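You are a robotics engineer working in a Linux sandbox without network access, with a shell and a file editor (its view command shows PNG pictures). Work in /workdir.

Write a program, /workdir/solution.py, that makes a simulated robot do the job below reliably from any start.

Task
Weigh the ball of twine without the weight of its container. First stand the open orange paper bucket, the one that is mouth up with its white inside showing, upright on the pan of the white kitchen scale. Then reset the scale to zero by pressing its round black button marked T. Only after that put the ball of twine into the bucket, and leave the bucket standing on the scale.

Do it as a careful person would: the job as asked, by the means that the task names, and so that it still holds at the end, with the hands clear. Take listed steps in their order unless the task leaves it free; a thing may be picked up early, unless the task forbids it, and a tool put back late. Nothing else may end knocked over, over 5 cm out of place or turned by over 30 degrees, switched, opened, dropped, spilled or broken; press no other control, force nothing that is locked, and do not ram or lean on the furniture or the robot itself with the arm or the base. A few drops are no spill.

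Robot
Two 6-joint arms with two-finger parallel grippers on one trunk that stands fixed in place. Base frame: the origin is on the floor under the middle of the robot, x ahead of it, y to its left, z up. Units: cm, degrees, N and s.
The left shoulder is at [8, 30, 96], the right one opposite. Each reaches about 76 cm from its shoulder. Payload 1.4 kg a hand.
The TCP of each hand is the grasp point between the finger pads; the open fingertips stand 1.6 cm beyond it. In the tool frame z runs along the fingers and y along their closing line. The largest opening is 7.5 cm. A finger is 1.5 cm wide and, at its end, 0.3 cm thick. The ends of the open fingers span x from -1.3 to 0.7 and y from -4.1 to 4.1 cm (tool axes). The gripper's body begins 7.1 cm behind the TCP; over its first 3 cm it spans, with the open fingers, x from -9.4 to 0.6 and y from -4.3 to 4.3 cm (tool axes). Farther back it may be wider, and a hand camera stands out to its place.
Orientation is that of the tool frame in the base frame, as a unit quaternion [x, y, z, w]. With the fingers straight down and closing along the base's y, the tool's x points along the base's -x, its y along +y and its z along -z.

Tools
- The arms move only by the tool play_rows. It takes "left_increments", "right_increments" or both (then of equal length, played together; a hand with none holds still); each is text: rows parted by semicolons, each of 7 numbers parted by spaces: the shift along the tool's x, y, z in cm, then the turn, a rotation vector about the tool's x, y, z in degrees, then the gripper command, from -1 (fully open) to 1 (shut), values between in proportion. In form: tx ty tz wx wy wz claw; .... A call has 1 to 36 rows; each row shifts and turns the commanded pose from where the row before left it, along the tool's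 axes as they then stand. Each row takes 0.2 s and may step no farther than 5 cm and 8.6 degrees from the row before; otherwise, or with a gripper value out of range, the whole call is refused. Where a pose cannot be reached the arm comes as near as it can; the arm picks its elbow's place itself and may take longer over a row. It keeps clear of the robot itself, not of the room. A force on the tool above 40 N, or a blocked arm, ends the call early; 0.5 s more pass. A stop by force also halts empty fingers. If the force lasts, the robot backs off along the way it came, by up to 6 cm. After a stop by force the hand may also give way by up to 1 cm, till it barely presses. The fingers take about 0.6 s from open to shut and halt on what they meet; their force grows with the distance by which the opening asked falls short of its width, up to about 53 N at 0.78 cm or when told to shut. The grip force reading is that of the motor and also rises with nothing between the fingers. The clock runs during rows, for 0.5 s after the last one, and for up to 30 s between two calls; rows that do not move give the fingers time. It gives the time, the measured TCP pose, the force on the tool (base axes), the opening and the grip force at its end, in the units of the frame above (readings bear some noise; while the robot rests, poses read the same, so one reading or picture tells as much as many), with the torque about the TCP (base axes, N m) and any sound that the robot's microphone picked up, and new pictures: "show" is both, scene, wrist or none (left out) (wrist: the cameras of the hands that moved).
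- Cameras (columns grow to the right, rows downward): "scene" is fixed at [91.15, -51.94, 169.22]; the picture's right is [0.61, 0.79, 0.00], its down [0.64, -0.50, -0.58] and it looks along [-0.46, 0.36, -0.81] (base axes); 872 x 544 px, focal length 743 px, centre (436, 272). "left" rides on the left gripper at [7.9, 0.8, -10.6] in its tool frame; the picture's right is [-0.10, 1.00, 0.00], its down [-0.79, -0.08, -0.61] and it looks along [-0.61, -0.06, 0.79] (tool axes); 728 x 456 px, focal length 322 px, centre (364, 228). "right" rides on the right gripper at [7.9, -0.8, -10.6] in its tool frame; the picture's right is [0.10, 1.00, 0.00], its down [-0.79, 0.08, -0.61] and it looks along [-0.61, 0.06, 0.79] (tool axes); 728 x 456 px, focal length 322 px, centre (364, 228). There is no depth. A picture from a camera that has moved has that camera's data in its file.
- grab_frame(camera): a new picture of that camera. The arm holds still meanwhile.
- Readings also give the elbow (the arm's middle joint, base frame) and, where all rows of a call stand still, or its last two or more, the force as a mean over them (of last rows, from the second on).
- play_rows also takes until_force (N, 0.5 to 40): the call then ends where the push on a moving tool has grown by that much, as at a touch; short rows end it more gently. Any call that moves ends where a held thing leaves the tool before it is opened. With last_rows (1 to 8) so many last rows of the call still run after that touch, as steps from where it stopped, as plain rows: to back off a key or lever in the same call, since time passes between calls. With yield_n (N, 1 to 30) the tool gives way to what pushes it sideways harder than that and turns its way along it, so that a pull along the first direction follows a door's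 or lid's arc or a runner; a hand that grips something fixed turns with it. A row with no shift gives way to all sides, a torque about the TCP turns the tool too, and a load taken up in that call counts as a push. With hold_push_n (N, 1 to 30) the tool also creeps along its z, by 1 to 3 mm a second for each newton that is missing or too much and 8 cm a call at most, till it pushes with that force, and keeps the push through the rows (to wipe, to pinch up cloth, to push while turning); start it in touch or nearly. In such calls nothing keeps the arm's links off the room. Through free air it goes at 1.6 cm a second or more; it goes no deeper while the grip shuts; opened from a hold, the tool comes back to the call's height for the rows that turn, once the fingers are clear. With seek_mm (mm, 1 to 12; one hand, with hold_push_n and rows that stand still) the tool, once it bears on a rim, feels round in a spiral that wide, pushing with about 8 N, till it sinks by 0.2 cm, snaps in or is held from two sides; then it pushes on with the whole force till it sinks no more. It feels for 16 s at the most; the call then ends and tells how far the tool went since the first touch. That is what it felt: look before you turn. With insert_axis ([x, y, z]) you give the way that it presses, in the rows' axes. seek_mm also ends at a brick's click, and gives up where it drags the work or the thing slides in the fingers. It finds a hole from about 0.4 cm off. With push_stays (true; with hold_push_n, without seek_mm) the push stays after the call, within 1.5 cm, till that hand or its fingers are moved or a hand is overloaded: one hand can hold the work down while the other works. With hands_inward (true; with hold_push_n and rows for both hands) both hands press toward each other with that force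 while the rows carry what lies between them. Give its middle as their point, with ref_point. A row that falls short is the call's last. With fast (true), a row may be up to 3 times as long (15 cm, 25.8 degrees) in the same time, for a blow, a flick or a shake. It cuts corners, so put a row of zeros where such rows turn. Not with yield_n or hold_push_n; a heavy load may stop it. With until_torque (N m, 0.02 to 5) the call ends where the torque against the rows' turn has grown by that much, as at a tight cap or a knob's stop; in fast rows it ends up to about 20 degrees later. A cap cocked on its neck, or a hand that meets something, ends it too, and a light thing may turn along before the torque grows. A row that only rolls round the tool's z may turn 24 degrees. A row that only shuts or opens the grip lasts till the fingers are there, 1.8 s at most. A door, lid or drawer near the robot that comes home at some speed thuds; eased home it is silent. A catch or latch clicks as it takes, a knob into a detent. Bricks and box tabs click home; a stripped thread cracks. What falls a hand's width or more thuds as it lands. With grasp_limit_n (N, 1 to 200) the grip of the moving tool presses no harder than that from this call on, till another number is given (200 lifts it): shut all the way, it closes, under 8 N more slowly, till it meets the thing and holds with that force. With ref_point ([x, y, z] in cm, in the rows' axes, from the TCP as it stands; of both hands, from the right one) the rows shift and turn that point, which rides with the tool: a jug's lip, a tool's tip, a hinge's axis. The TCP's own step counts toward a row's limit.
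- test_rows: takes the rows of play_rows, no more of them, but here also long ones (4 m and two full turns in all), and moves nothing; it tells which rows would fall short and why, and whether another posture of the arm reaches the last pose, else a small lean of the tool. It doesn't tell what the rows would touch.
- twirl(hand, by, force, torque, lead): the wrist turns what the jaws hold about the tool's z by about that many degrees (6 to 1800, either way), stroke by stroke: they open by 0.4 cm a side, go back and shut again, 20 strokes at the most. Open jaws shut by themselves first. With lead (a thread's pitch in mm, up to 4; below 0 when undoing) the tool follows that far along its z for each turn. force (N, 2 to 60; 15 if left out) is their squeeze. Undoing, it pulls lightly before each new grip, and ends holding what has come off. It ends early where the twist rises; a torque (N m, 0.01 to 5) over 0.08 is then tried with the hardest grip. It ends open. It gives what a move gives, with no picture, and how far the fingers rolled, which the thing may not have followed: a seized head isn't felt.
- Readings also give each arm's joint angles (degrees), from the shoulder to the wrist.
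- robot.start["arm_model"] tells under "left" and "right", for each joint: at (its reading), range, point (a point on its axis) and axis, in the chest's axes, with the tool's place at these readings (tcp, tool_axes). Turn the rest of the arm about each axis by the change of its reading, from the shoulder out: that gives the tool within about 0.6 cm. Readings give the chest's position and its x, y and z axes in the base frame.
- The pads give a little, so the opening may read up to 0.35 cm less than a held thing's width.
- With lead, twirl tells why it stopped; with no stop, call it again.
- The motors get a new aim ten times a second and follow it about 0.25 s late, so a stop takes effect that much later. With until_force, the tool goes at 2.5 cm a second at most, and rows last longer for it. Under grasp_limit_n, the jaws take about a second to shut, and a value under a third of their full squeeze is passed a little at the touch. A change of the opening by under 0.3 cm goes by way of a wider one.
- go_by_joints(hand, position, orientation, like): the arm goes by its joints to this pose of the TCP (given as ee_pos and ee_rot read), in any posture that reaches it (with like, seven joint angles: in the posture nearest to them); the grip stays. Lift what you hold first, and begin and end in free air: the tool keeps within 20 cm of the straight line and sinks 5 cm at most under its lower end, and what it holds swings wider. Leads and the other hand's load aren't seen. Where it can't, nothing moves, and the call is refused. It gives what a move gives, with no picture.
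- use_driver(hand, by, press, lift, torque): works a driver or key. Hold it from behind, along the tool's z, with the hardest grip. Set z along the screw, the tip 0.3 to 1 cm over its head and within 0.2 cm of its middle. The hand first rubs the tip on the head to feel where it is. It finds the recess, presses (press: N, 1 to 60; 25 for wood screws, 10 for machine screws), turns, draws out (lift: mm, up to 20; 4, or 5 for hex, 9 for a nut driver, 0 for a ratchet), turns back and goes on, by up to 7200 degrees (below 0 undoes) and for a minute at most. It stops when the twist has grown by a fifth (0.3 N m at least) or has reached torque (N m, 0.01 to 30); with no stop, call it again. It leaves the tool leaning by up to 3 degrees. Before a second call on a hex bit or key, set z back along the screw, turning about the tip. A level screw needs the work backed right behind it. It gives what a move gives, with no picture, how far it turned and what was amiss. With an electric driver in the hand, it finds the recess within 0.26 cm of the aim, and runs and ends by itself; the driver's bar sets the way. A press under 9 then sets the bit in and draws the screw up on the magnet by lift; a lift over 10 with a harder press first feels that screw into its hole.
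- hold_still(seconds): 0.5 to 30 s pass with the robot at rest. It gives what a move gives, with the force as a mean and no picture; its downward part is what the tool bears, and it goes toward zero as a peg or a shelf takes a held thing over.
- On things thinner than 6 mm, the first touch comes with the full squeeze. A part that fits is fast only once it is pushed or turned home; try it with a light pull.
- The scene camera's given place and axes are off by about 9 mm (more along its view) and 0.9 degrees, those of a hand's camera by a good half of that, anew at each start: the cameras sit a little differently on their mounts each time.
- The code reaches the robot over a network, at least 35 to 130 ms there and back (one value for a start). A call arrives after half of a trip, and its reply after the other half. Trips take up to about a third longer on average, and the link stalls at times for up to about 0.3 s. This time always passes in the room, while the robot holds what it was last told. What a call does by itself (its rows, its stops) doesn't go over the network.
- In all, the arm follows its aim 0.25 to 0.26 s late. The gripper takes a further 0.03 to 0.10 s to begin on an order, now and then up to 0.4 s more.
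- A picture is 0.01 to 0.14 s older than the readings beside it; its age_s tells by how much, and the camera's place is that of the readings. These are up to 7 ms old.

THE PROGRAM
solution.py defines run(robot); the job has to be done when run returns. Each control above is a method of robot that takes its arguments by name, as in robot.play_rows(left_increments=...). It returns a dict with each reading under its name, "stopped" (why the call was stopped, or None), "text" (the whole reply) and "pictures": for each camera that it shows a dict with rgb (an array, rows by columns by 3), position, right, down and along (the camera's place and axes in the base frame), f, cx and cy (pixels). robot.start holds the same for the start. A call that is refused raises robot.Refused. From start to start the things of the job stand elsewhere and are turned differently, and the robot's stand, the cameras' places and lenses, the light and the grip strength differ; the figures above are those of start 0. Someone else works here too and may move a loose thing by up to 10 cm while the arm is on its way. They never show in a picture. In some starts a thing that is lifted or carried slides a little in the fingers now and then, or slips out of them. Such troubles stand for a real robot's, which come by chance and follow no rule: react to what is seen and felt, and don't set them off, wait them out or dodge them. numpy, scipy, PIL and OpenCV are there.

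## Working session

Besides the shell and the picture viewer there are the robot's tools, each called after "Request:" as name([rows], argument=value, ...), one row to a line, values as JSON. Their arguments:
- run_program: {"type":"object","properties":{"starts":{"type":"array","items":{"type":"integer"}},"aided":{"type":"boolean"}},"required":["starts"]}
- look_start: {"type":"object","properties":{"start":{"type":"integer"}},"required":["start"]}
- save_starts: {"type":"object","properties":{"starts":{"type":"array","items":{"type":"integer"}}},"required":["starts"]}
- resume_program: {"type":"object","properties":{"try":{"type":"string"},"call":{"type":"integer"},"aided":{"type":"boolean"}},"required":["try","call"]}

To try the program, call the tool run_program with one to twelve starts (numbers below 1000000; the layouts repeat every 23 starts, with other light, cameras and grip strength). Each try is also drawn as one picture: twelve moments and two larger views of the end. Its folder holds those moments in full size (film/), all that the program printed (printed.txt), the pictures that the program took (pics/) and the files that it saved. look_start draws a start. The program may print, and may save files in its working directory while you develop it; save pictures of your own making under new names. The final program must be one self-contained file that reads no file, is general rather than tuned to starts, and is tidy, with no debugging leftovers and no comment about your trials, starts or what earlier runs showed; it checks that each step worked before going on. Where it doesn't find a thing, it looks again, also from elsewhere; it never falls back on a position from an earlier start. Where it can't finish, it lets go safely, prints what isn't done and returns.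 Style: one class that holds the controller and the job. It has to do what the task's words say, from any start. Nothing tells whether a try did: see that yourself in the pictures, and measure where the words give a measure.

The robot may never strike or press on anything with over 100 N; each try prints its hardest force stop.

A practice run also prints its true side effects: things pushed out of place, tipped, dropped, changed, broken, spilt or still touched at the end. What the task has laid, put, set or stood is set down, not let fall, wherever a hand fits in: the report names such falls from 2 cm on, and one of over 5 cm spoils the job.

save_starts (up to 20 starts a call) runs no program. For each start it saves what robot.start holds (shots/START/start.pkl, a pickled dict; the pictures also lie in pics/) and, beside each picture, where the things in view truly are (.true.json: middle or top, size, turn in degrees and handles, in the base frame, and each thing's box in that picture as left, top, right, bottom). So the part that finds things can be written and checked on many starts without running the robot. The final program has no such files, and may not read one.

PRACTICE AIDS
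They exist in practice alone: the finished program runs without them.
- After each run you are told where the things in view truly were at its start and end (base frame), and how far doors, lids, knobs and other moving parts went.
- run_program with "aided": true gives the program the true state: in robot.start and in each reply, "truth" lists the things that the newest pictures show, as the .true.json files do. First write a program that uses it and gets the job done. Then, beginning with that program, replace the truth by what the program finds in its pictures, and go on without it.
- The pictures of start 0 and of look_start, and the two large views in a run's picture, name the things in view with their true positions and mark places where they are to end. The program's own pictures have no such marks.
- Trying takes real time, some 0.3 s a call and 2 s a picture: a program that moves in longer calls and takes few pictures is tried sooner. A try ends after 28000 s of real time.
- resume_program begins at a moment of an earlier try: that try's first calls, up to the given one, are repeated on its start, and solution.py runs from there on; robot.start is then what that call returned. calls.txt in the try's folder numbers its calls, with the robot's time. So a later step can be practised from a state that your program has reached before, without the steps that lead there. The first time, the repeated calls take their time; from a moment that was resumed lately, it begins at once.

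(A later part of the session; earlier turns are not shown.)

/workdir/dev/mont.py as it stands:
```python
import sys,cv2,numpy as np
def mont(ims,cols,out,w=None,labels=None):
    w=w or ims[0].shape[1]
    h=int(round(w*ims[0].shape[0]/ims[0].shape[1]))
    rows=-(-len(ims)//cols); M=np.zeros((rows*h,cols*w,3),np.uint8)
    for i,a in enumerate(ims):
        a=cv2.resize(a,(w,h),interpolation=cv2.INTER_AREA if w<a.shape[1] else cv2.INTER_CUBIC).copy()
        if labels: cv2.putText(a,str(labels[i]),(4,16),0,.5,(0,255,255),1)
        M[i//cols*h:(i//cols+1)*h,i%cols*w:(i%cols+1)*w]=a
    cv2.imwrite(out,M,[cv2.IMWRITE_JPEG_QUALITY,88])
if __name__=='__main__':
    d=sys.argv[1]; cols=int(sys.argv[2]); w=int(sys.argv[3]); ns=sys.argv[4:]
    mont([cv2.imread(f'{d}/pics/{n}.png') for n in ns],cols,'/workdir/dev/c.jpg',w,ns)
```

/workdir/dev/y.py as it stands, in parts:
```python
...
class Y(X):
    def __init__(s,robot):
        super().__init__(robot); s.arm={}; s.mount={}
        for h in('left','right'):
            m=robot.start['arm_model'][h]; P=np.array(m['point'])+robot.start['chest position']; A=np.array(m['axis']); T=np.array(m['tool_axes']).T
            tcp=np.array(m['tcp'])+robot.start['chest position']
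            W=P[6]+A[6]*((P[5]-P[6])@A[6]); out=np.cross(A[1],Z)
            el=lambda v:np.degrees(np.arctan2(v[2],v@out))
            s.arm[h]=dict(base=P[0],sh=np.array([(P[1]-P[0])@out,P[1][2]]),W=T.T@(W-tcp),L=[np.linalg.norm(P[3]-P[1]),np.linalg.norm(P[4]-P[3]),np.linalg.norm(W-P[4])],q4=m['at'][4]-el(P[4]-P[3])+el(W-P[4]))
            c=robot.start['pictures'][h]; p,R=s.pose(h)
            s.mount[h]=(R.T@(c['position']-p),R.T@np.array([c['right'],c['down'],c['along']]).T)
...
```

View /workdir/dev/c.jpg

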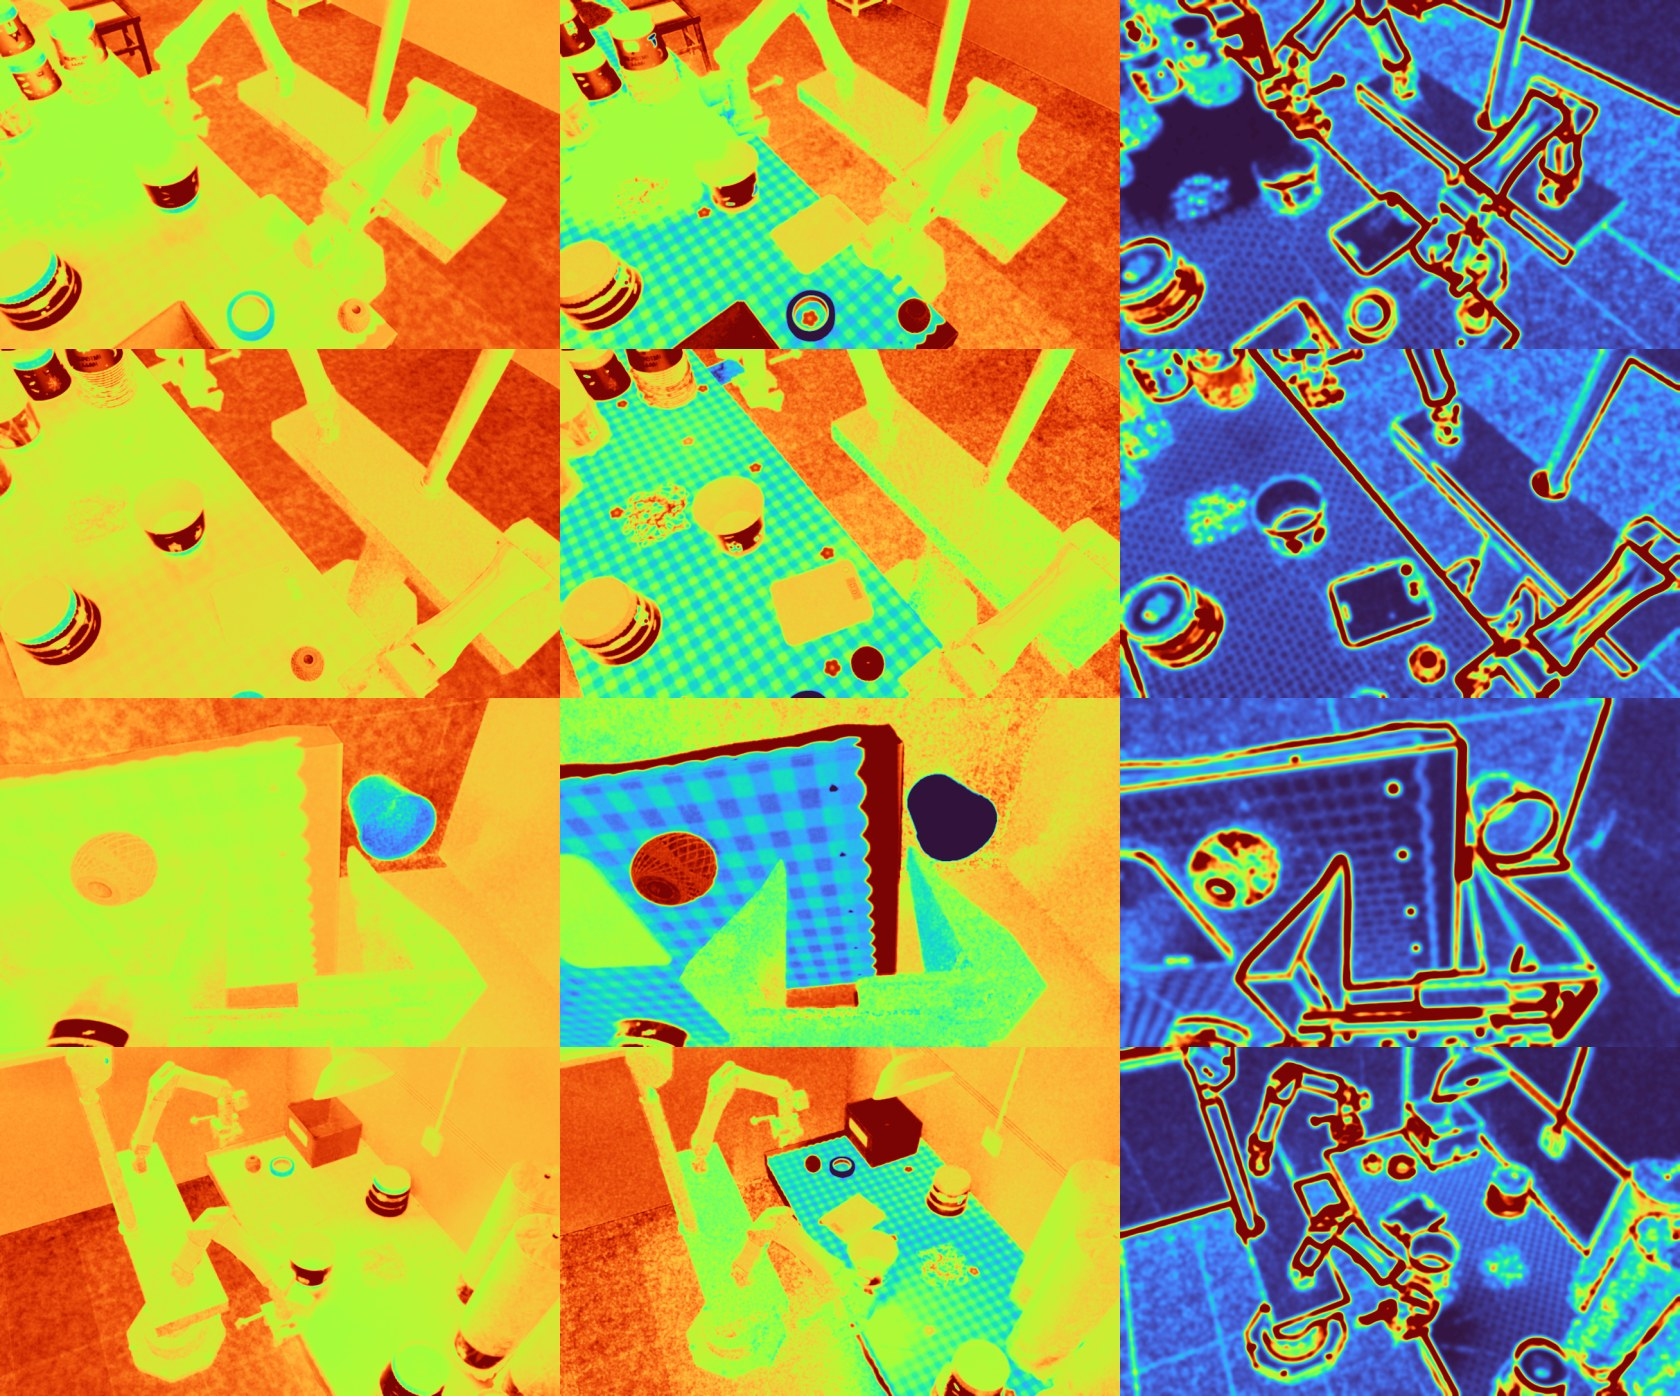

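```bash
cd /workdir; cat > dev/vis.py <<'E'
import cv2
import numpy as np
from scipy.spatial.transform import Rotation

# Lengths are in cm and angles in degrees.
UP = np.array([0.0, 0.0, 1.0])
TABLE = 75.0
BUCKET_HEIGHT, BUCKET_FLOOR, RIM_RADIUS, FOOT_RADIUS, TAPER = 14.4, 0.9, 8.5, 6.5, 7.5
PAN_HEIGHT, PAN_HALF, PAN_CORNER = 1.8, np.array([11.0, 8.5]), 2.0
BUTTON, BUTTON_RADIUS = np.array([-8.6, -5.5, 2.05]), 0.85
DISPLAY, DISPLAY_HALF = np.array([-8.6, 0.0, 1.8]), np.array([1.2, 2.8])
BALL_RADIUS, BALL_HEIGHT, BALL_STRETCH, HOLE_RADIUS = 3.65, 7.2, 1.15, 1.1
FINGERTIP, WIDEST = np.array([0.0, 0.0, 1.6]), 7.5


# ---------------------------------------------------------------- geometry

def turn(axis, angle):
    return Rotation.from_euler(axis, angle, degrees=True).as_matrix()


def unit(v):
    return v / (np.linalg.norm(v, axis=-1, keepdims=True) + 1e-9)


def level(angle):
    """Horizontal unit vectors at the given bearings."""
    a = np.radians(angle)
    return np.stack([np.cos(a), np.sin(a), 0 * a], -1)


def apart(a, b):
    return float(np.hypot(*(a - b)[:2]))


def wall_radius(height):
    return FOOT_RADIUS + np.tan(np.radians(TAPER)) * height


def around(count):
    return level((np.arange(count) + 0.5) * 360.0 / count)


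# ---------------------------------------------------------------- outlines
# A shape gives, for eyes (M, 1, 3) in the thing's own frame, the edges that they see.
# The contrast of an edge is the step in (lightness, redness, yellowness) from its outside
# to its inside, weighted so that a clear edge gives 1 or more.

def edge(points, tangent, outward, contrast, seen=True, bead=0.0, signed=True, weight=1.0):
    return dict(points=points, tangent=tangent, outward=outward, contrast=np.float32(contrast),
                seen=seen, bead=bead, signed=signed, weight=weight)


def circle(centre, radius, count, contrast, **more):
    out = around(count)
    return edge(centre + radius * out, np.cross(UP, out), out, contrast, **more)


def rectangle(centre, half, corner, count, contrast, **more):
    points, outs = [], []
    for angle, depth, width in zip((0, 90, 180, 270), np.tile(half, 2), np.tile(half[::-1], 2)):
        out, along = level(angle), level(angle + 90)
        steps = np.linspace(-1, 1, max(2, round(count * width / half.sum() / 2)))
        points += [out * depth + along * s * (width - max(corner, 0.5)) for s in steps]
        outs += [out] * len(steps)
        if corner:
            outs.append(level(angle + 45))
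            points.append(out * (depth - corner) + along * (width - corner) + outs[-1] * corner)
    return edge(centre + np.array(points), np.cross(UP, outs), np.array(outs), contrast, **more)


def bucket_shape(eye):
    bearing = np.degrees(np.arctan2(eye[..., 1], eye[..., 0]))
    cosine = wall_radius(eye[..., 2]) / (np.hypot(eye[..., 0], eye[..., 1]) + 1e-6)
    half = np.degrees(np.arccos(np.clip(cosine, -1, 1)))
    walled, rim = half > 15, UP * (BUCKET_HEIGHT - 0.2)
    near = level(bearing + half * np.linspace(-0.85, 0.85, 17))
    far = level(bearing + 180 + (180 - half) * np.linspace(-0.97, 0.97, 25))
    sides = level(bearing + half * np.repeat([-1, 1], 7))
    heights = np.tile(np.linspace(3.5, 13.0, 7), 2)[:, None]
    slope = UP + sides * np.tan(np.radians(TAPER))
    along = np.cross(UP, near)
    return [
        edge(rim + RIM_RADIUS * near, along, -UP, (0, -4, 0), walled, bead=0.2),
        edge(rim + RIM_RADIUS * far, np.cross(UP, far), far, (6, 4, 9), eye[..., 2] > rim[2] + 1,
             bead=0.2, signed=False),
        edge(UP * heights + wall_radius(heights) * sides, slope, sides, (0, 4, 0), walled),
        edge(UP * 2.4 + wall_radius(2.4) * near, along, -UP, (0, 3, 0), walled, weight=0.5),
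        edge(FOOT_RADIUS * near, along, -UP, (-1.5, -6, 0), walled, weight=0.5)]


def scale_shape(eye):
    return [
        rectangle(UP * (PAN_HEIGHT - 0.3), PAN_HALF - 0.3, PAN_CORNER - 0.3, 40, (2.5, -3, 8), bead=0.3),
        rectangle(DISPLAY, DISPLAY_HALF, 0, 16, (-5, -10, 3)),
        circle(BUTTON - UP * 0.1, BUTTON_RADIUS, 12, (-2.5, 0, 0))]


def ball_shape(eye, upright=True):
    stretch = np.array([1, 1, BALL_STRETCH if upright else 1])
    middle = UP * BALL_HEIGHT / 2
    sight = (eye - middle) / stretch
    share = np.minimum(BALL_RADIUS / np.linalg.norm(sight, axis=-1, keepdims=True), 0.99)
    axis = unit(sight)
    first = unit(np.cross(axis, level(37.0)))
    ring = around(32)
    out = first * ring[:, :1] + np.cross(axis, first) * ring[:, 1:2]
    points = BALL_RADIUS * (axis * share + out * np.sqrt(1 - share ** 2)) * stretch
    edges = [edge(middle + points, np.cross(axis, out) * stretch, out, (0, 1.5, 3.5),
                  np.abs(points[..., 2]) < BALL_HEIGHT / 2)]
    if upright:
        edges.append(circle(UP * BALL_HEIGHT, HOLE_RADIUS, 16, (-3, 0, 0)))
    return edges


def finger_shape(gap):
    """The outline of the two fingers' ends, in the tool frame."""
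    outer = np.array([[0.6, 0.29, 1.25], [0.6, 0.38, 0.7], [0.6, 0.5, 0.0], [0.6, 0.72, -1.0]])
    inner = np.array([[0.4, 0, 1.6], [-0.55, 0, 1.55], [-1.0, 0, 0.95], [-1.7, 0, 0.3]])
    end = np.array([[0.55, 0.1, 1.6], [0.55, 0.2, 1.6]])
    edges = []
    for side in (-1, 1):
        for line, out in ((outer, (0, side, 0)), (inner, (0, -side, 0)), (end, UP)):
            line = (line + [0, gap / 2, 0]) * [1, side, 1]
            steps = np.repeat(np.diff(line, axis=0), 3, axis=0)
            points = np.repeat(line[:-1], 3, axis=0) + steps * np.resize([0.17, 0.5, 0.83], (len(steps), 1))
            edges.append(edge(points, unit(steps), np.array(out), (-2, 0, 0)))
    return lambda eye: edges


# ---------------------------------------------------------------- vision

def prepare(picture, pivot=None, shift=0.0):
    """A picture with its colour features. `pivot` is the point that its pose error turns about."""
    logs = np.log(cv2.GaussianBlur(picture["rgb"].astype(np.float32), (0, 0), 0.7) + 8)
    features = np.dstack([logs.mean(2), logs[..., 0] - logs[..., 1], logs[..., 1] - logs[..., 2]])
    eye = np.array(picture["position"], float) + shift
    return dict(features=features, soft=cv2.GaussianBlur(features, (0, 0), 1.5), eye=eye,
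                axes=np.array([picture[k] for k in ("right", "down", "along")], float),
                f=picture["f"], centre=np.array([picture["cx"], picture["cy"]]) - 0.5,
                free=np.ones(features.shape[:2], np.uint8), on_hand=pivot is not None,
                pivot=eye if pivot is None else pivot)


def pixels(view, points):
    local = (points - view["eye"]) @ view["axes"].T
    return local[..., :2] / np.maximum(local[..., 2:], 0.5) * view["f"] + view["centre"]


def sample(image, spots):
    spots = np.float32(spots)
    values = cv2.remap(image, spots.reshape(-1, spots.shape[-2], 2), None, cv2.INTER_LINEAR)
    return values.reshape(spots.shape[:-1] + image.shape[2:])


def hide(view, points, margin=5):
    """The view with the part that the hull of these points covers left out."""
    hull = cv2.convexHull(np.int32(np.clip(pixels(view, points), -5000, 5000)))
    free = cv2.fillConvexPoly(view["free"].copy(), hull, 0)
    return dict(view, free=cv2.polylines(free, [hull], True, 0, 2 * margin))


def trace(view, shape, places, rotation):
    """The edges of a shape at several places: points, directions across them, and which show."""
    eye = ((view["eye"] - places) @ rotation)[:, None]
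    for e in shape(eye):
        across = unit(np.cross(e["tangent"], e["points"] - eye))
        across = across * np.sign((across * e["outward"]).sum(-1, keepdims=True))
        points = (e["points"] + e["bead"] * across) @ rotation.T + places[:, None]
        yield e, points, across @ rotation.T, e["seen"] & (sample(view["free"], pixels(view, points)) > 0)


def strength(e, step):
    return step @ e["contrast"] if e["signed"] else np.linalg.norm(step * e["contrast"], axis=-1)


def match(view, shape, places, rotation, spread):
    """How well the colours on both sides of the outline agree with a shape at each place."""
    total, shown, count = 0.0, 0.0, 0
    for e, points, across, seen in trace(view, shape, places, rotation):
        inside, outside = (sample(view["soft"], pixels(view, points + s * across)) for s in (-spread, spread))
        value = np.clip(strength(e, inside - outside) * (0.7 if e["signed"] else 0.4), -0.5, 1)
        total, shown, count = total + (value * seen).sum(1), shown + seen.sum(1), count + seen.shape[1]
    return total / (shown + 0.25 * count)


def find_edges(view, shape, place, rotation, reach, least):
    """For each point of the outline, the angle across it to the best edge within reach."""
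    rows = []
    for group, (e, points, across, seen) in enumerate(trace(view, shape, place[None], rotation)):
        points, across, seen = points[0], across[0], seen[0]
        sight = points - view["eye"]
        far = np.linalg.norm(sight, axis=1)
        pixel = far / view["f"] * np.clip(unit(sight) @ view["axes"][2], 0.3, 1) ** 1.5
        span = np.maximum(reach, least * pixel)
        grid = np.linspace(-1, 1, 21)
        gap = np.maximum(span / 8, 1.5 * pixel)
        line = points[:, None] + (span[:, None] * grid)[..., None] * across[:, None]
        jump = (gap[:, None] * across)[:, None]
        aside = (np.cross(across, unit(sight)) * 1.2 * pixel[:, None])[:, None]
        step = sum(side * sample(view["features"], pixels(view, line - side * jump + k * aside))
                   for side in (1, -1) for k in (-1, 0, 1)) / 3
        value = strength(e, step)
        for side in (1, -1):
            value = value * sample(view["free"], pixels(view, line + 1.5 * side * jump))
        best = 1 + (np.sqrt(np.maximum(value, 0)) * (1 - 0.35 * grid ** 2))[:, 1:-1].argmax(1)
        before, peak, after = (value[np.arange(len(best)), best + k] for k in (-1, 0, 1))
        fine = np.clip((after - before) / (2 * np.maximum(2 * peak - before - after, 1e-3)), -1, 1)
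        offset = (grid[best] + 0.1 * fine) * span
        rows.append(np.c_[points, across, offset / far, seen * np.clip(2 * peak - 0.7, 0, 1), span / far,
                          (1.3 * pixel + 0.06) / far, seen, np.tile([e["weight"], group], (len(far), 1))])
    return np.vstack(rows).T


def fit(view, shape, place, rotation, doubt, reaches=(1.4, 1.0, 0.6, 0.35, 0.2)):
    """Pulls a shape onto the edges in a view.

    The unknowns are the thing's shift (3), its turn about the base axes (3) and the camera's
    turn about its pivot (3). `doubt` holds how far each is expected to be from zero."""
    doubt = np.maximum(np.array(doubt, float), 1e-4)

    def posed(x):
        own, slant = Rotation.from_rotvec(x[3:].reshape(2, 3), degrees=True).as_matrix()
        return view["pivot"] + slant @ (place + x[:3] - view["pivot"]), slant @ own @ rotation, own, slant

    x = np.zeros(9)
    for reach in reaches:
        at, frame = posed(x)[:2]
        found = find_edges(view, shape, at, frame, reach, 3.0)
        local, across = (found[:3].T - at) @ frame, found[3:6].T
        angle, clear, span, _, _, weight, _ = found[6:]

        def misses(y):
            at, frame = posed(y)[:2]
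            return (unit(local @ frame.T + at - view["eye"]) * across).sum(1) - angle

        slopes = np.stack([misses(x + d) - misses(x) for d in np.eye(9) * 0.01], 1) / 0.01
        miss, step = misses(x), np.zeros(9)
        for width in (0.6, 0.4, 0.25, 0.25):
            trust = clear * weight / (1 + ((miss + slopes @ step) / (width * span)) ** 2) / (0.4 * span) ** 2
            step = -np.linalg.solve((slopes.T * trust) @ slopes + np.diag(doubt ** -2),
                                    slopes.T @ (trust * miss) + x / doubt ** 2)
        x = x + step
    at, frame, own, slant = posed(x)
    angle, clear, _, near, seen, weight, group = find_edges(view, shape, at, frame, 0.3, 4.0)[6:]
    hits, group = clear * (np.abs(angle) < near / weight), group.astype(int)
    shown = np.bincount(group, seen)
    shares = np.bincount(group, hits) / np.maximum(shown, 1)
    return dict(place=place + x[:3], rotation=own @ rotation, slant=slant, seen_place=at, seen_rotation=frame,
                shares=np.where(shown >= 3, shares, np.nan), shown=seen.mean(),
                quality=(hits * weight).sum() / ((seen * weight).sum() + 0.08 * len(seen)),
                res=np.bincount(group, hits * angle) / np.maximum(np.bincount(group, hits), 1) * np.linalg.norm(at - view["eye"]))


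def search(view, shape, places, yaws, spread, count):
    """The best few distinct poses of a shape among the given places and yaws."""
    places = places[((places - view["eye"]) @ view["axes"][2]) > 5]
    if not len(places):
        return []
    scores = np.array([match(view, shape, places, turn("z", yaw), spread) for yaw in yaws])
    poses = []
    while len(poses) < count and scores.max() > 0.15:
        i, j = np.unravel_index(scores.argmax(), scores.shape)
        poses.append((places[j], turn("z", yaws[i])))
        alike = np.abs((np.array(yaws) - yaws[i] + 180) % 360 - 180) < 25
        scores[np.ix_(alike, np.linalg.norm(places - places[j], axis=1) < 4 * spread)] = 0
    return poses


def patch(middle, radius, step):
    """A level grid of places round a point."""
    x, y = np.meshgrid(*[np.arange(-radius, radius + 1e-6, step)] * 2)
    return middle + np.stack([x, y, 0 * x], -1)[np.hypot(x, y) <= radius]


def hide_gripper(view, position, rotation, gap):
    for side in (-1, 1):
        finger = [(x, side * (gap / 2 + y), z) for x, z, thick in
                  ((0.6, 1.6, 0.3), (-0.6, 1.6, 0.3), (0.6, -6.3, 2.4), (-8.0, -6.3, 2.4)) for y in (0, thick)]
        view = hide(view, position + np.array(finger) @ rotation.T, 4)
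    body = [(x, y, z) for x in (0.7, -9.4) for y in (-gap / 2 - 2.5, gap / 2 + 2.5, -5, 5) for z in (-6.3, -10)]
    return hide(view, position + np.array(body) @ rotation.T, 4)


def mount_error(view, position, rotation, gap):
    """How far a hand's camera sits from its given place (tool axes), told by its own open fingers."""
    shape = finger_shape(gap)
    places = position + patch(np.zeros(3), 1.8, 0.12) @ view["axes"]
    fits = [fit(view, shape, places[match(view, shape, places, rotation, 0.12).argmax()], rotation,
                [0.8] * 3 + [0.3] * 3 + [0] * 3, (0.4, 0.3, 0.2, 0.1, 0.1))]
    best = fits[0]
    return rotation.T @ (position - best["place"] - (best["rotation"] - rotation) @ FINGERTIP), best
E
cat > dev/tv.py <<'E'
import sys,os,json,pickle,time
sys.path.insert(0,'/workdir/dev')
from vis import *
from mont import mont
np.set_printoptions(precision=2,suppress=True,linewidth=200)
def pose(d,h): return np.array(d[h+'_ee_pos'],float),Rotation.from_quat(d[h+'_ee_rot']).as_matrix()
def shots():
    for s in sorted(int(s) for s in os.listdir('/workdir/shots')):
        d=pickle.load(open(f'/workdir/shots/{s}/start.pkl','rb')); th={}
        for c in('scene','left','right'):
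            for t in json.load(open(f'/workdir/shots/{s}/pics/000_{c}.true.json'))['things']: th.setdefault(t['name'],t)
        yield s,d,th
def draw(im,view,shape,f,col=(0,255,0)):
    for e,p,a,seen in trace(view,shape,f['seen_place'][None],f['seen_rotation']):
        for u in pixels(view,p[0])[seen[0]]: cv2.circle(im,(int(round(u[0]*16)),int(round(u[1]*16))),16,col,-1,cv2.LINE_AA,4)
    return im
E
cat > dev/t1.py <<'E'
from tv import *
E=[]
for s,d,th in shots():
    o=[]
    for h in('left','right'):
        p,R=pose(d,h); v=prepare(d['pictures'][h],p)
        e,f=mount_error(v,p,R,d[h+'_finger_gap']); o.append(f"{e} q{f['quality']:.2f}")
        if f['quality']>.8: E.append(np.r_[e,f['res']])
    if s<16: print(s,*o)
print(len(E),np.mean(E,0),np.std(E,0))
E
cd dev; time python3 t1.py
```

```text
0 [ 0.2   0.13 -0.52] q0.85 [-0.6   0.32  0.11] q0.89
1 [-0.16  0.2   0.49] q0.87 [-0.28  0.32  0.46] q0.83
4 [0.22 0.15 0.23] q0.93 [-0.03 -0.06  0.76] q0.86
5 [-0.07 -0.04 -0.27] q0.64 [-0.83 -0.61  0.25] q0.93
6 [-0.2   0.31 -0.23] q0.90 [ 0.68  0.23 -0.78] q0.82
7 [0.11 0.46 0.47] q0.93 [ 0.03  0.14 -0.12] q0.93
8 [ 0.63  0.01 -0.45] q0.90 [-0.33 -0.08 -1.01] q0.89
9 [-0.11  0.02 -1.01] q0.71 [ 0.44  0.28 -0.18] q0.39
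10 [ 1.2   0.45 -0.79] q0.93 [ 0.61  0.05 -0.24] q0.93
11 [-0.88 -0.23  0.21] q0.92 [ 0.69 -0.18 -0.57] q0.92
12 [ 0.16 -0.51  0.44] q0.59 [-0.46  0.45  0.08] q0.45
13 [-0.15 -0.4   0.64] q0.65 [ 0.12  0.32 -0.92] q0.93
14 [ 0.24  0.13 -0.22] q0.93 [-0.39 -0.38  0.21] q0.93
15 [-0.08 -0.09 -0.31] q0.93 [ 0.35 -0.41 -0.53] q0.92
52 [ 0.06  0.04 -0.06 -0.    0.   -0.   -0.    0.   -0.  ] [0.48 0.27 0.52 0.01 0.   0.01 0.01 0.01 0.01]
real	0m12.784s
user	0m10.276s
sys	0m0.661s
```

```bash
cd /workdir && ls && ls dev runs && cat dev/vis.py
```

```text
dev
pics
runs
shots
solution.py
start0
dev:
base.py
c.jpg
crop.py
e1.py
e2.py
e3.py
e4.py
kin.py
m0.jpg
m1.jpg
m2.jpg
m3.jpg
mont.py
summ.py
t1.py
tv.py
vis.py
y.py

runs:
003_start1
004_start1
005_start7
006_start1
import cv2
import numpy as np
from scipy.spatial.transform import Rotation

# Lengths are in cm and angles in degrees.
UP = np.array([0.0, 0.0, 1.0])
TABLE = 75.0
BUCKET_HEIGHT, BUCKET_FLOOR, RIM_RADIUS, FOOT_RADIUS, TAPER = 14.4, 0.9, 8.5, 6.5, 7.5
PAN_HEIGHT, PAN_HALF, PAN_CORNER = 1.8, np.array([11.0, 8.5]), 2.0
BUTTON, BUTTON_RADIUS = np.array([-8.6, -5.5, 2.05]), 0.85
DISPLAY, DISPLAY_HALF = np.array([-8.6, 0.0, 1.8]), np.array([1.2, 2.8])
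BALL_RADIUS, BALL_HEIGHT, BALL_STRETCH, HOLE_RADIUS = 3.65, 7.2, 1.15, 1.1
FINGERTIP, WIDEST = np.array([0.0, 0.0, 1.6]), 7.5


# ---------------------------------------------------------------- geometry

def turn(axis, angle):
    return Rotation.from_euler(axis, angle, degrees=True).as_matrix()


def unit(v):
    return v / (np.linalg.norm(v, axis=-1, keepdims=True) + 1e-9)


def level(angle):
    """Horizontal unit vectors at the given bearings."""
    a = np.radians(angle)
    return np.stack([np.cos(a), np.sin(a), 0 * a], -1)


def apart(a, b):
    return float(np.hypot(*(a - b)[:2]))


def wall_radius(height):
    return FOOT_RADIUS + np.tan(np.radians(TAPER)) * height


def around(count):
    return level((np.arange(count) + 0.5) * 360.0 / count)


# ---------------------------------------------------------------- outlines
# A shape gives, for eyes (M, 1, 3) in the thing's own frame, the edges that they see.
# The contrast of an edge is the step in (lightness, redness, yellowness) from its outside
# to its inside, weighted so that a clear edge gives 1 or more.

def edge(points, tangent, outward, contrast, seen=True, bead=0.0, signed=True, weight=1.0):
    return dict(points=points, tangent=tangent, outward=outward, contrast=np.float32(contrast),
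                seen=seen, bead=bead, signed=signed, weight=weight)


def circle(centre, radius, count, contrast, **more):
    out = around(count)
    return edge(centre + radius * out, np.cross(UP, out), out, contrast, **more)


def rectangle(centre, half, corner, count, contrast, **more):
    points, outs = [], []
    for angle, depth, width in zip((0, 90, 180, 270), np.tile(half, 2), np.tile(half[::-1], 2)):
        out, along = level(angle), level(angle + 90)
        steps = np.linspace(-1, 1, max(2, round(count * width / half.sum() / 2)))
        points += [out * depth + along * s * (width - max(corner, 0.5)) for s in steps]
        outs += [out] * len(steps)
        if corner:
            outs.append(level(angle + 45))
            points.append(out * (depth - corner) + along * (width - corner) + outs[-1] * corner)
    return edge(centre + np.array(points), np.cross(UP, outs), np.array(outs), contrast, **more)


def bucket_shape(eye):
    bearing = np.degrees(np.arctan2(eye[..., 1], eye[..., 0]))
    cosine = wall_radius(eye[..., 2]) / (np.hypot(eye[..., 0], eye[..., 1]) + 1e-6)
    half = np.degrees(np.arccos(np.clip(cosine, -1, 1)))
    walled, rim = half > 15, UP * (BUCKET_HEIGHT - 0.2)
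    near = level(bearing + half * np.linspace(-0.85, 0.85, 17))
    far = level(bearing + 180 + (180 - half) * np.linspace(-0.97, 0.97, 25))
    sides = level(bearing + half * np.repeat([-1, 1], 7))
    heights = np.tile(np.linspace(3.5, 13.0, 7), 2)[:, None]
    slope = UP + sides * np.tan(np.radians(TAPER))
    along = np.cross(UP, near)
    return [
        edge(rim + RIM_RADIUS * near, along, -UP, (0, -4, 0), walled, bead=0.2),
        edge(rim + RIM_RADIUS * far, np.cross(UP, far), far, (6, 4, 9), eye[..., 2] > rim[2] + 1,
             bead=0.2, signed=False),
        edge(UP * heights + wall_radius(heights) * sides, slope, sides, (0, 4, 0), walled),
        edge(UP * 2.4 + wall_radius(2.4) * near, along, -UP, (0, 3, 0), walled, weight=0.5),
        edge(FOOT_RADIUS * near, along, -UP, (-1.5, -6, 0), walled, weight=0.5)]


def scale_shape(eye):
    return [
        rectangle(UP * (PAN_HEIGHT - 0.3), PAN_HALF - 0.3, PAN_CORNER - 0.3, 40, (2.5, -3, 8), bead=0.3),
        rectangle(DISPLAY, DISPLAY_HALF, 0, 16, (-5, -10, 3)),
        circle(BUTTON - UP * 0.1, BUTTON_RADIUS, 12, (-2.5, 0, 0))]


def ball_shape(eye, upright=True):
    stretch = np.array([1, 1, BALL_STRETCH if upright else 1])
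    middle = UP * BALL_HEIGHT / 2
    sight = (eye - middle) / stretch
    share = np.minimum(BALL_RADIUS / np.linalg.norm(sight, axis=-1, keepdims=True), 0.99)
    axis = unit(sight)
    first = unit(np.cross(axis, level(37.0)))
    ring = around(32)
    out = first * ring[:, :1] + np.cross(axis, first) * ring[:, 1:2]
    points = BALL_RADIUS * (axis * share + out * np.sqrt(1 - share ** 2)) * stretch
    edges = [edge(middle + points, np.cross(axis, out) * stretch, out, (0, 1.5, 3.5),
                  np.abs(points[..., 2]) < BALL_HEIGHT / 2)]
    if upright:
        edges.append(circle(UP * BALL_HEIGHT, HOLE_RADIUS, 16, (-3, 0, 0)))
    return edges


def finger_shape(gap):
    """The outline of the two fingers' ends, in the tool frame."""
    outer = np.array([[0.6, 0.29, 1.25], [0.6, 0.38, 0.7], [0.6, 0.5, 0.0], [0.6, 0.72, -1.0]])
    inner = np.array([[0.4, 0, 1.6], [-0.55, 0, 1.55], [-1.0, 0, 0.95], [-1.7, 0, 0.3]])
    end = np.array([[0.55, 0.1, 1.6], [0.55, 0.2, 1.6]])
    edges = []
    for side in (-1, 1):
        for line, out in ((outer, (0, side, 0)), (inner, (0, -side, 0)), (end, UP)):
            line = (line + [0, gap / 2, 0]) * [1, side, 1]
            steps = np.repeat(np.diff(line, axis=0), 3, axis=0)
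            points = np.repeat(line[:-1], 3, axis=0) + steps * np.resize([0.17, 0.5, 0.83], (len(steps), 1))
            edges.append(edge(points, unit(steps), np.array(out), (-2, 0, 0)))
    return lambda eye: edges


# ---------------------------------------------------------------- vision

def prepare(picture, pivot=None, shift=0.0):
    """A picture with its colour features. `pivot` is the point that its pose error turns about."""
    logs = np.log(cv2.GaussianBlur(picture["rgb"].astype(np.float32), (0, 0), 0.7) + 8)
    features = np.dstack([logs.mean(2), logs[..., 0] - logs[..., 1], logs[..., 1] - logs[..., 2]])
    eye = np.array(picture["position"], float) + shift
    return dict(features=features, soft=cv2.GaussianBlur(features, (0, 0), 1.5), eye=eye,
                axes=np.array([picture[k] for k in ("right", "down", "along")], float),
                f=picture["f"], centre=np.array([picture["cx"], picture["cy"]]) - 0.5,
                free=np.ones(features.shape[:2], np.uint8), on_hand=pivot is not None,
                pivot=eye if pivot is None else pivot)


def pixels(view, points):
    local = (points - view["eye"]) @ view["axes"].T
    return local[..., :2] / np.maximum(local[..., 2:], 0.5) * view["f"] + view["centre"]


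def sample(image, spots):
    spots = np.float32(spots)
    values = cv2.remap(image, spots.reshape(-1, spots.shape[-2], 2), None, cv2.INTER_LINEAR)
    return values.reshape(spots.shape[:-1] + image.shape[2:])


def hide(view, points, margin=5):
    """The view with the part that the hull of these points covers left out."""
    hull = cv2.convexHull(np.int32(np.clip(pixels(view, points), -5000, 5000)))
    free = cv2.fillConvexPoly(view["free"].copy(), hull, 0)
    return dict(view, free=cv2.polylines(free, [hull], True, 0, 2 * margin))


def trace(view, shape, places, rotation):
    """The edges of a shape at several places: points, directions across them, and which show."""
    eye = ((view["eye"] - places) @ rotation)[:, None]
    for e in shape(eye):
        across = unit(np.cross(e["tangent"], e["points"] - eye))
        across = across * np.sign((across * e["outward"]).sum(-1, keepdims=True))
        points = (e["points"] + e["bead"] * across) @ rotation.T + places[:, None]
        yield e, points, across @ rotation.T, e["seen"] & (sample(view["free"], pixels(view, points)) > 0)


def strength(e, step):
    return step @ e["contrast"] if e["signed"] else np.linalg.norm(step * e["contrast"], axis=-1)


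def match(view, shape, places, rotation, spread):
    """How well the colours on both sides of the outline agree with a shape at each place."""
    total, shown, count = 0.0, 0.0, 0
    for e, points, across, seen in trace(view, shape, places, rotation):
        inside, outside = (sample(view["soft"], pixels(view, points + s * across)) for s in (-spread, spread))
        value = np.clip(strength(e, inside - outside) * (0.7 if e["signed"] else 0.4), -0.5, 1)
        total, shown, count = total + (value * seen).sum(1), shown + seen.sum(1), count + seen.shape[1]
    return total / (shown + 0.25 * count)


def find_edges(view, shape, place, rotation, reach, least):
    """For each point of the outline, the angle across it to the best edge within reach."""
    rows = []
    for group, (e, points, across, seen) in enumerate(trace(view, shape, place[None], rotation)):
        points, across, seen = points[0], across[0], seen[0]
        sight = points - view["eye"]
        far = np.linalg.norm(sight, axis=1)
        pixel = far / view["f"] * np.clip(unit(sight) @ view["axes"][2], 0.3, 1) ** 1.5
        span = np.maximum(reach, least * pixel)
        grid = np.linspace(-1, 1, 21)
        gap = np.maximum(span / 8, 1.5 * pixel)
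        line = points[:, None] + (span[:, None] * grid)[..., None] * across[:, None]
        jump = (gap[:, None] * across)[:, None]
        aside = (np.cross(across, unit(sight)) * 1.2 * pixel[:, None])[:, None]
        step = sum(side * sample(view["features"], pixels(view, line - side * jump + k * aside))
                   for side in (1, -1) for k in (-1, 0, 1)) / 3
        value = strength(e, step)
        for side in (1, -1):
            value = value * sample(view["free"], pixels(view, line + 1.5 * side * jump))
        best = 1 + (np.sqrt(np.maximum(value, 0)) * (1 - 0.35 * grid ** 2))[:, 1:-1].argmax(1)
        before, peak, after = (value[np.arange(len(best)), best + k] for k in (-1, 0, 1))
        fine = np.clip((after - before) / (2 * np.maximum(2 * peak - before - after, 1e-3)), -1, 1)
        offset = (grid[best] + 0.1 * fine) * span
        rows.append(np.c_[points, across, offset / far, seen * np.clip(2 * peak - 0.7, 0, 1), span / far,
                          (1.3 * pixel + 0.06) / far, seen, np.tile([e["weight"], group], (len(far), 1))])
    return np.vstack(rows).T


def fit(view, shape, place, rotation, doubt, reaches=(1.4, 1.0, 0.6, 0.35, 0.2)):
    """Pulls a shape onto the edges in a view.

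    The unknowns are the thing's shift (3), its turn about the base axes (3) and the camera's
    turn about its pivot (3). `doubt` holds how far each is expected to be from zero."""
    doubt = np.maximum(np.array(doubt, float), 1e-4)

    def posed(x):
        own, slant = Rotation.from_rotvec(x[3:].reshape(2, 3), degrees=True).as_matrix()
        return view["pivot"] + slant @ (place + x[:3] - view["pivot"]), slant @ own @ rotation, own, slant

    x = np.zeros(9)
    for reach in reaches:
        at, frame = posed(x)[:2]
        found = find_edges(view, shape, at, frame, reach, 3.0)
        local, across = (found[:3].T - at) @ frame, found[3:6].T
        angle, clear, span, _, _, weight, _ = found[6:]

        def misses(y):
            at, frame = posed(y)[:2]
            return (unit(local @ frame.T + at - view["eye"]) * across).sum(1) - angle

        slopes = np.stack([misses(x + d) - misses(x) for d in np.eye(9) * 0.01], 1) / 0.01
        miss, step = misses(x), np.zeros(9)
        for width in (0.6, 0.4, 0.25, 0.25):
            trust = clear * weight / (1 + ((miss + slopes @ step) / (width * span)) ** 2) / (0.4 * span) ** 2
            step = -np.linalg.solve((slopes.T * trust) @ slopes + np.diag(doubt ** -2),
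                                    slopes.T @ (trust * miss) + x / doubt ** 2)
        x = x + step
    at, frame, own, slant = posed(x)
    angle, clear, _, near, seen, weight, group = find_edges(view, shape, at, frame, 0.3, 4.0)[6:]
    hits, group = clear * (np.abs(angle) < near / weight), group.astype(int)
    shown = np.bincount(group, seen)
    shares = np.bincount(group, hits) / np.maximum(shown, 1)
    return dict(place=place + x[:3], rotation=own @ rotation, slant=slant, seen_place=at, seen_rotation=frame,
                shares=np.where(shown >= 3, shares, np.nan), shown=seen.mean(),
                quality=(hits * weight).sum() / ((seen * weight).sum() + 0.08 * len(seen)),
                res=np.bincount(group, hits * angle) / np.maximum(np.bincount(group, hits), 1) * np.linalg.norm(at - view["eye"]))


def search(view, shape, places, yaws, spread, count):
    """The best few distinct poses of a shape among the given places and yaws."""
    places = places[((places - view["eye"]) @ view["axes"][2]) > 5]
    if not len(places):
        return []
    scores = np.array([match(view, shape, places, turn("z", yaw), spread) for yaw in yaws])
    poses = []
    while len(poses) < count and scores.max() > 0.15:
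        i, j = np.unravel_index(scores.argmax(), scores.shape)
        poses.append((places[j], turn("z", yaws[i])))
        alike = np.abs((np.array(yaws) - yaws[i] + 180) % 360 - 180) < 25
        scores[np.ix_(alike, np.linalg.norm(places - places[j], axis=1) < 4 * spread)] = 0
    return poses


def patch(middle, radius, step):
    """A level grid of places round a point."""
    x, y = np.meshgrid(*[np.arange(-radius, radius + 1e-6, step)] * 2)
    return middle + np.stack([x, y, 0 * x], -1)[np.hypot(x, y) <= radius]


def hide_gripper(view, position, rotation, gap):
    for side in (-1, 1):
        finger = [(x, side * (gap / 2 + y), z) for x, z, thick in
                  ((0.6, 1.6, 0.3), (-0.6, 1.6, 0.3), (0.6, -6.3, 2.4), (-8.0, -6.3, 2.4)) for y in (0, thick)]
        view = hide(view, position + np.array(finger) @ rotation.T, 4)
    body = [(x, y, z) for x in (0.7, -9.4) for y in (-gap / 2 - 2.5, gap / 2 + 2.5, -5, 5) for z in (-6.3, -10)]
    return hide(view, position + np.array(body) @ rotation.T, 4)


def mount_error(view, position, rotation, gap):
    """How far a hand's camera sits from its given place (tool axes), told by its own open fingers."""
    shape = finger_shape(gap)
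    places = position + patch(np.zeros(3), 1.8, 0.12) @ view["axes"]
    fits = [fit(view, shape, places[match(view, shape, places, rotation, 0.12).argmax()], rotation,
                [0.8] * 3 + [0.3] * 3 + [0] * 3, (0.4, 0.3, 0.2, 0.1, 0.1))]
    best = fits[0]
    return rotation.T @ (position - best["place"] - (best["rotation"] - rotation) @ FINGERTIP), best
```

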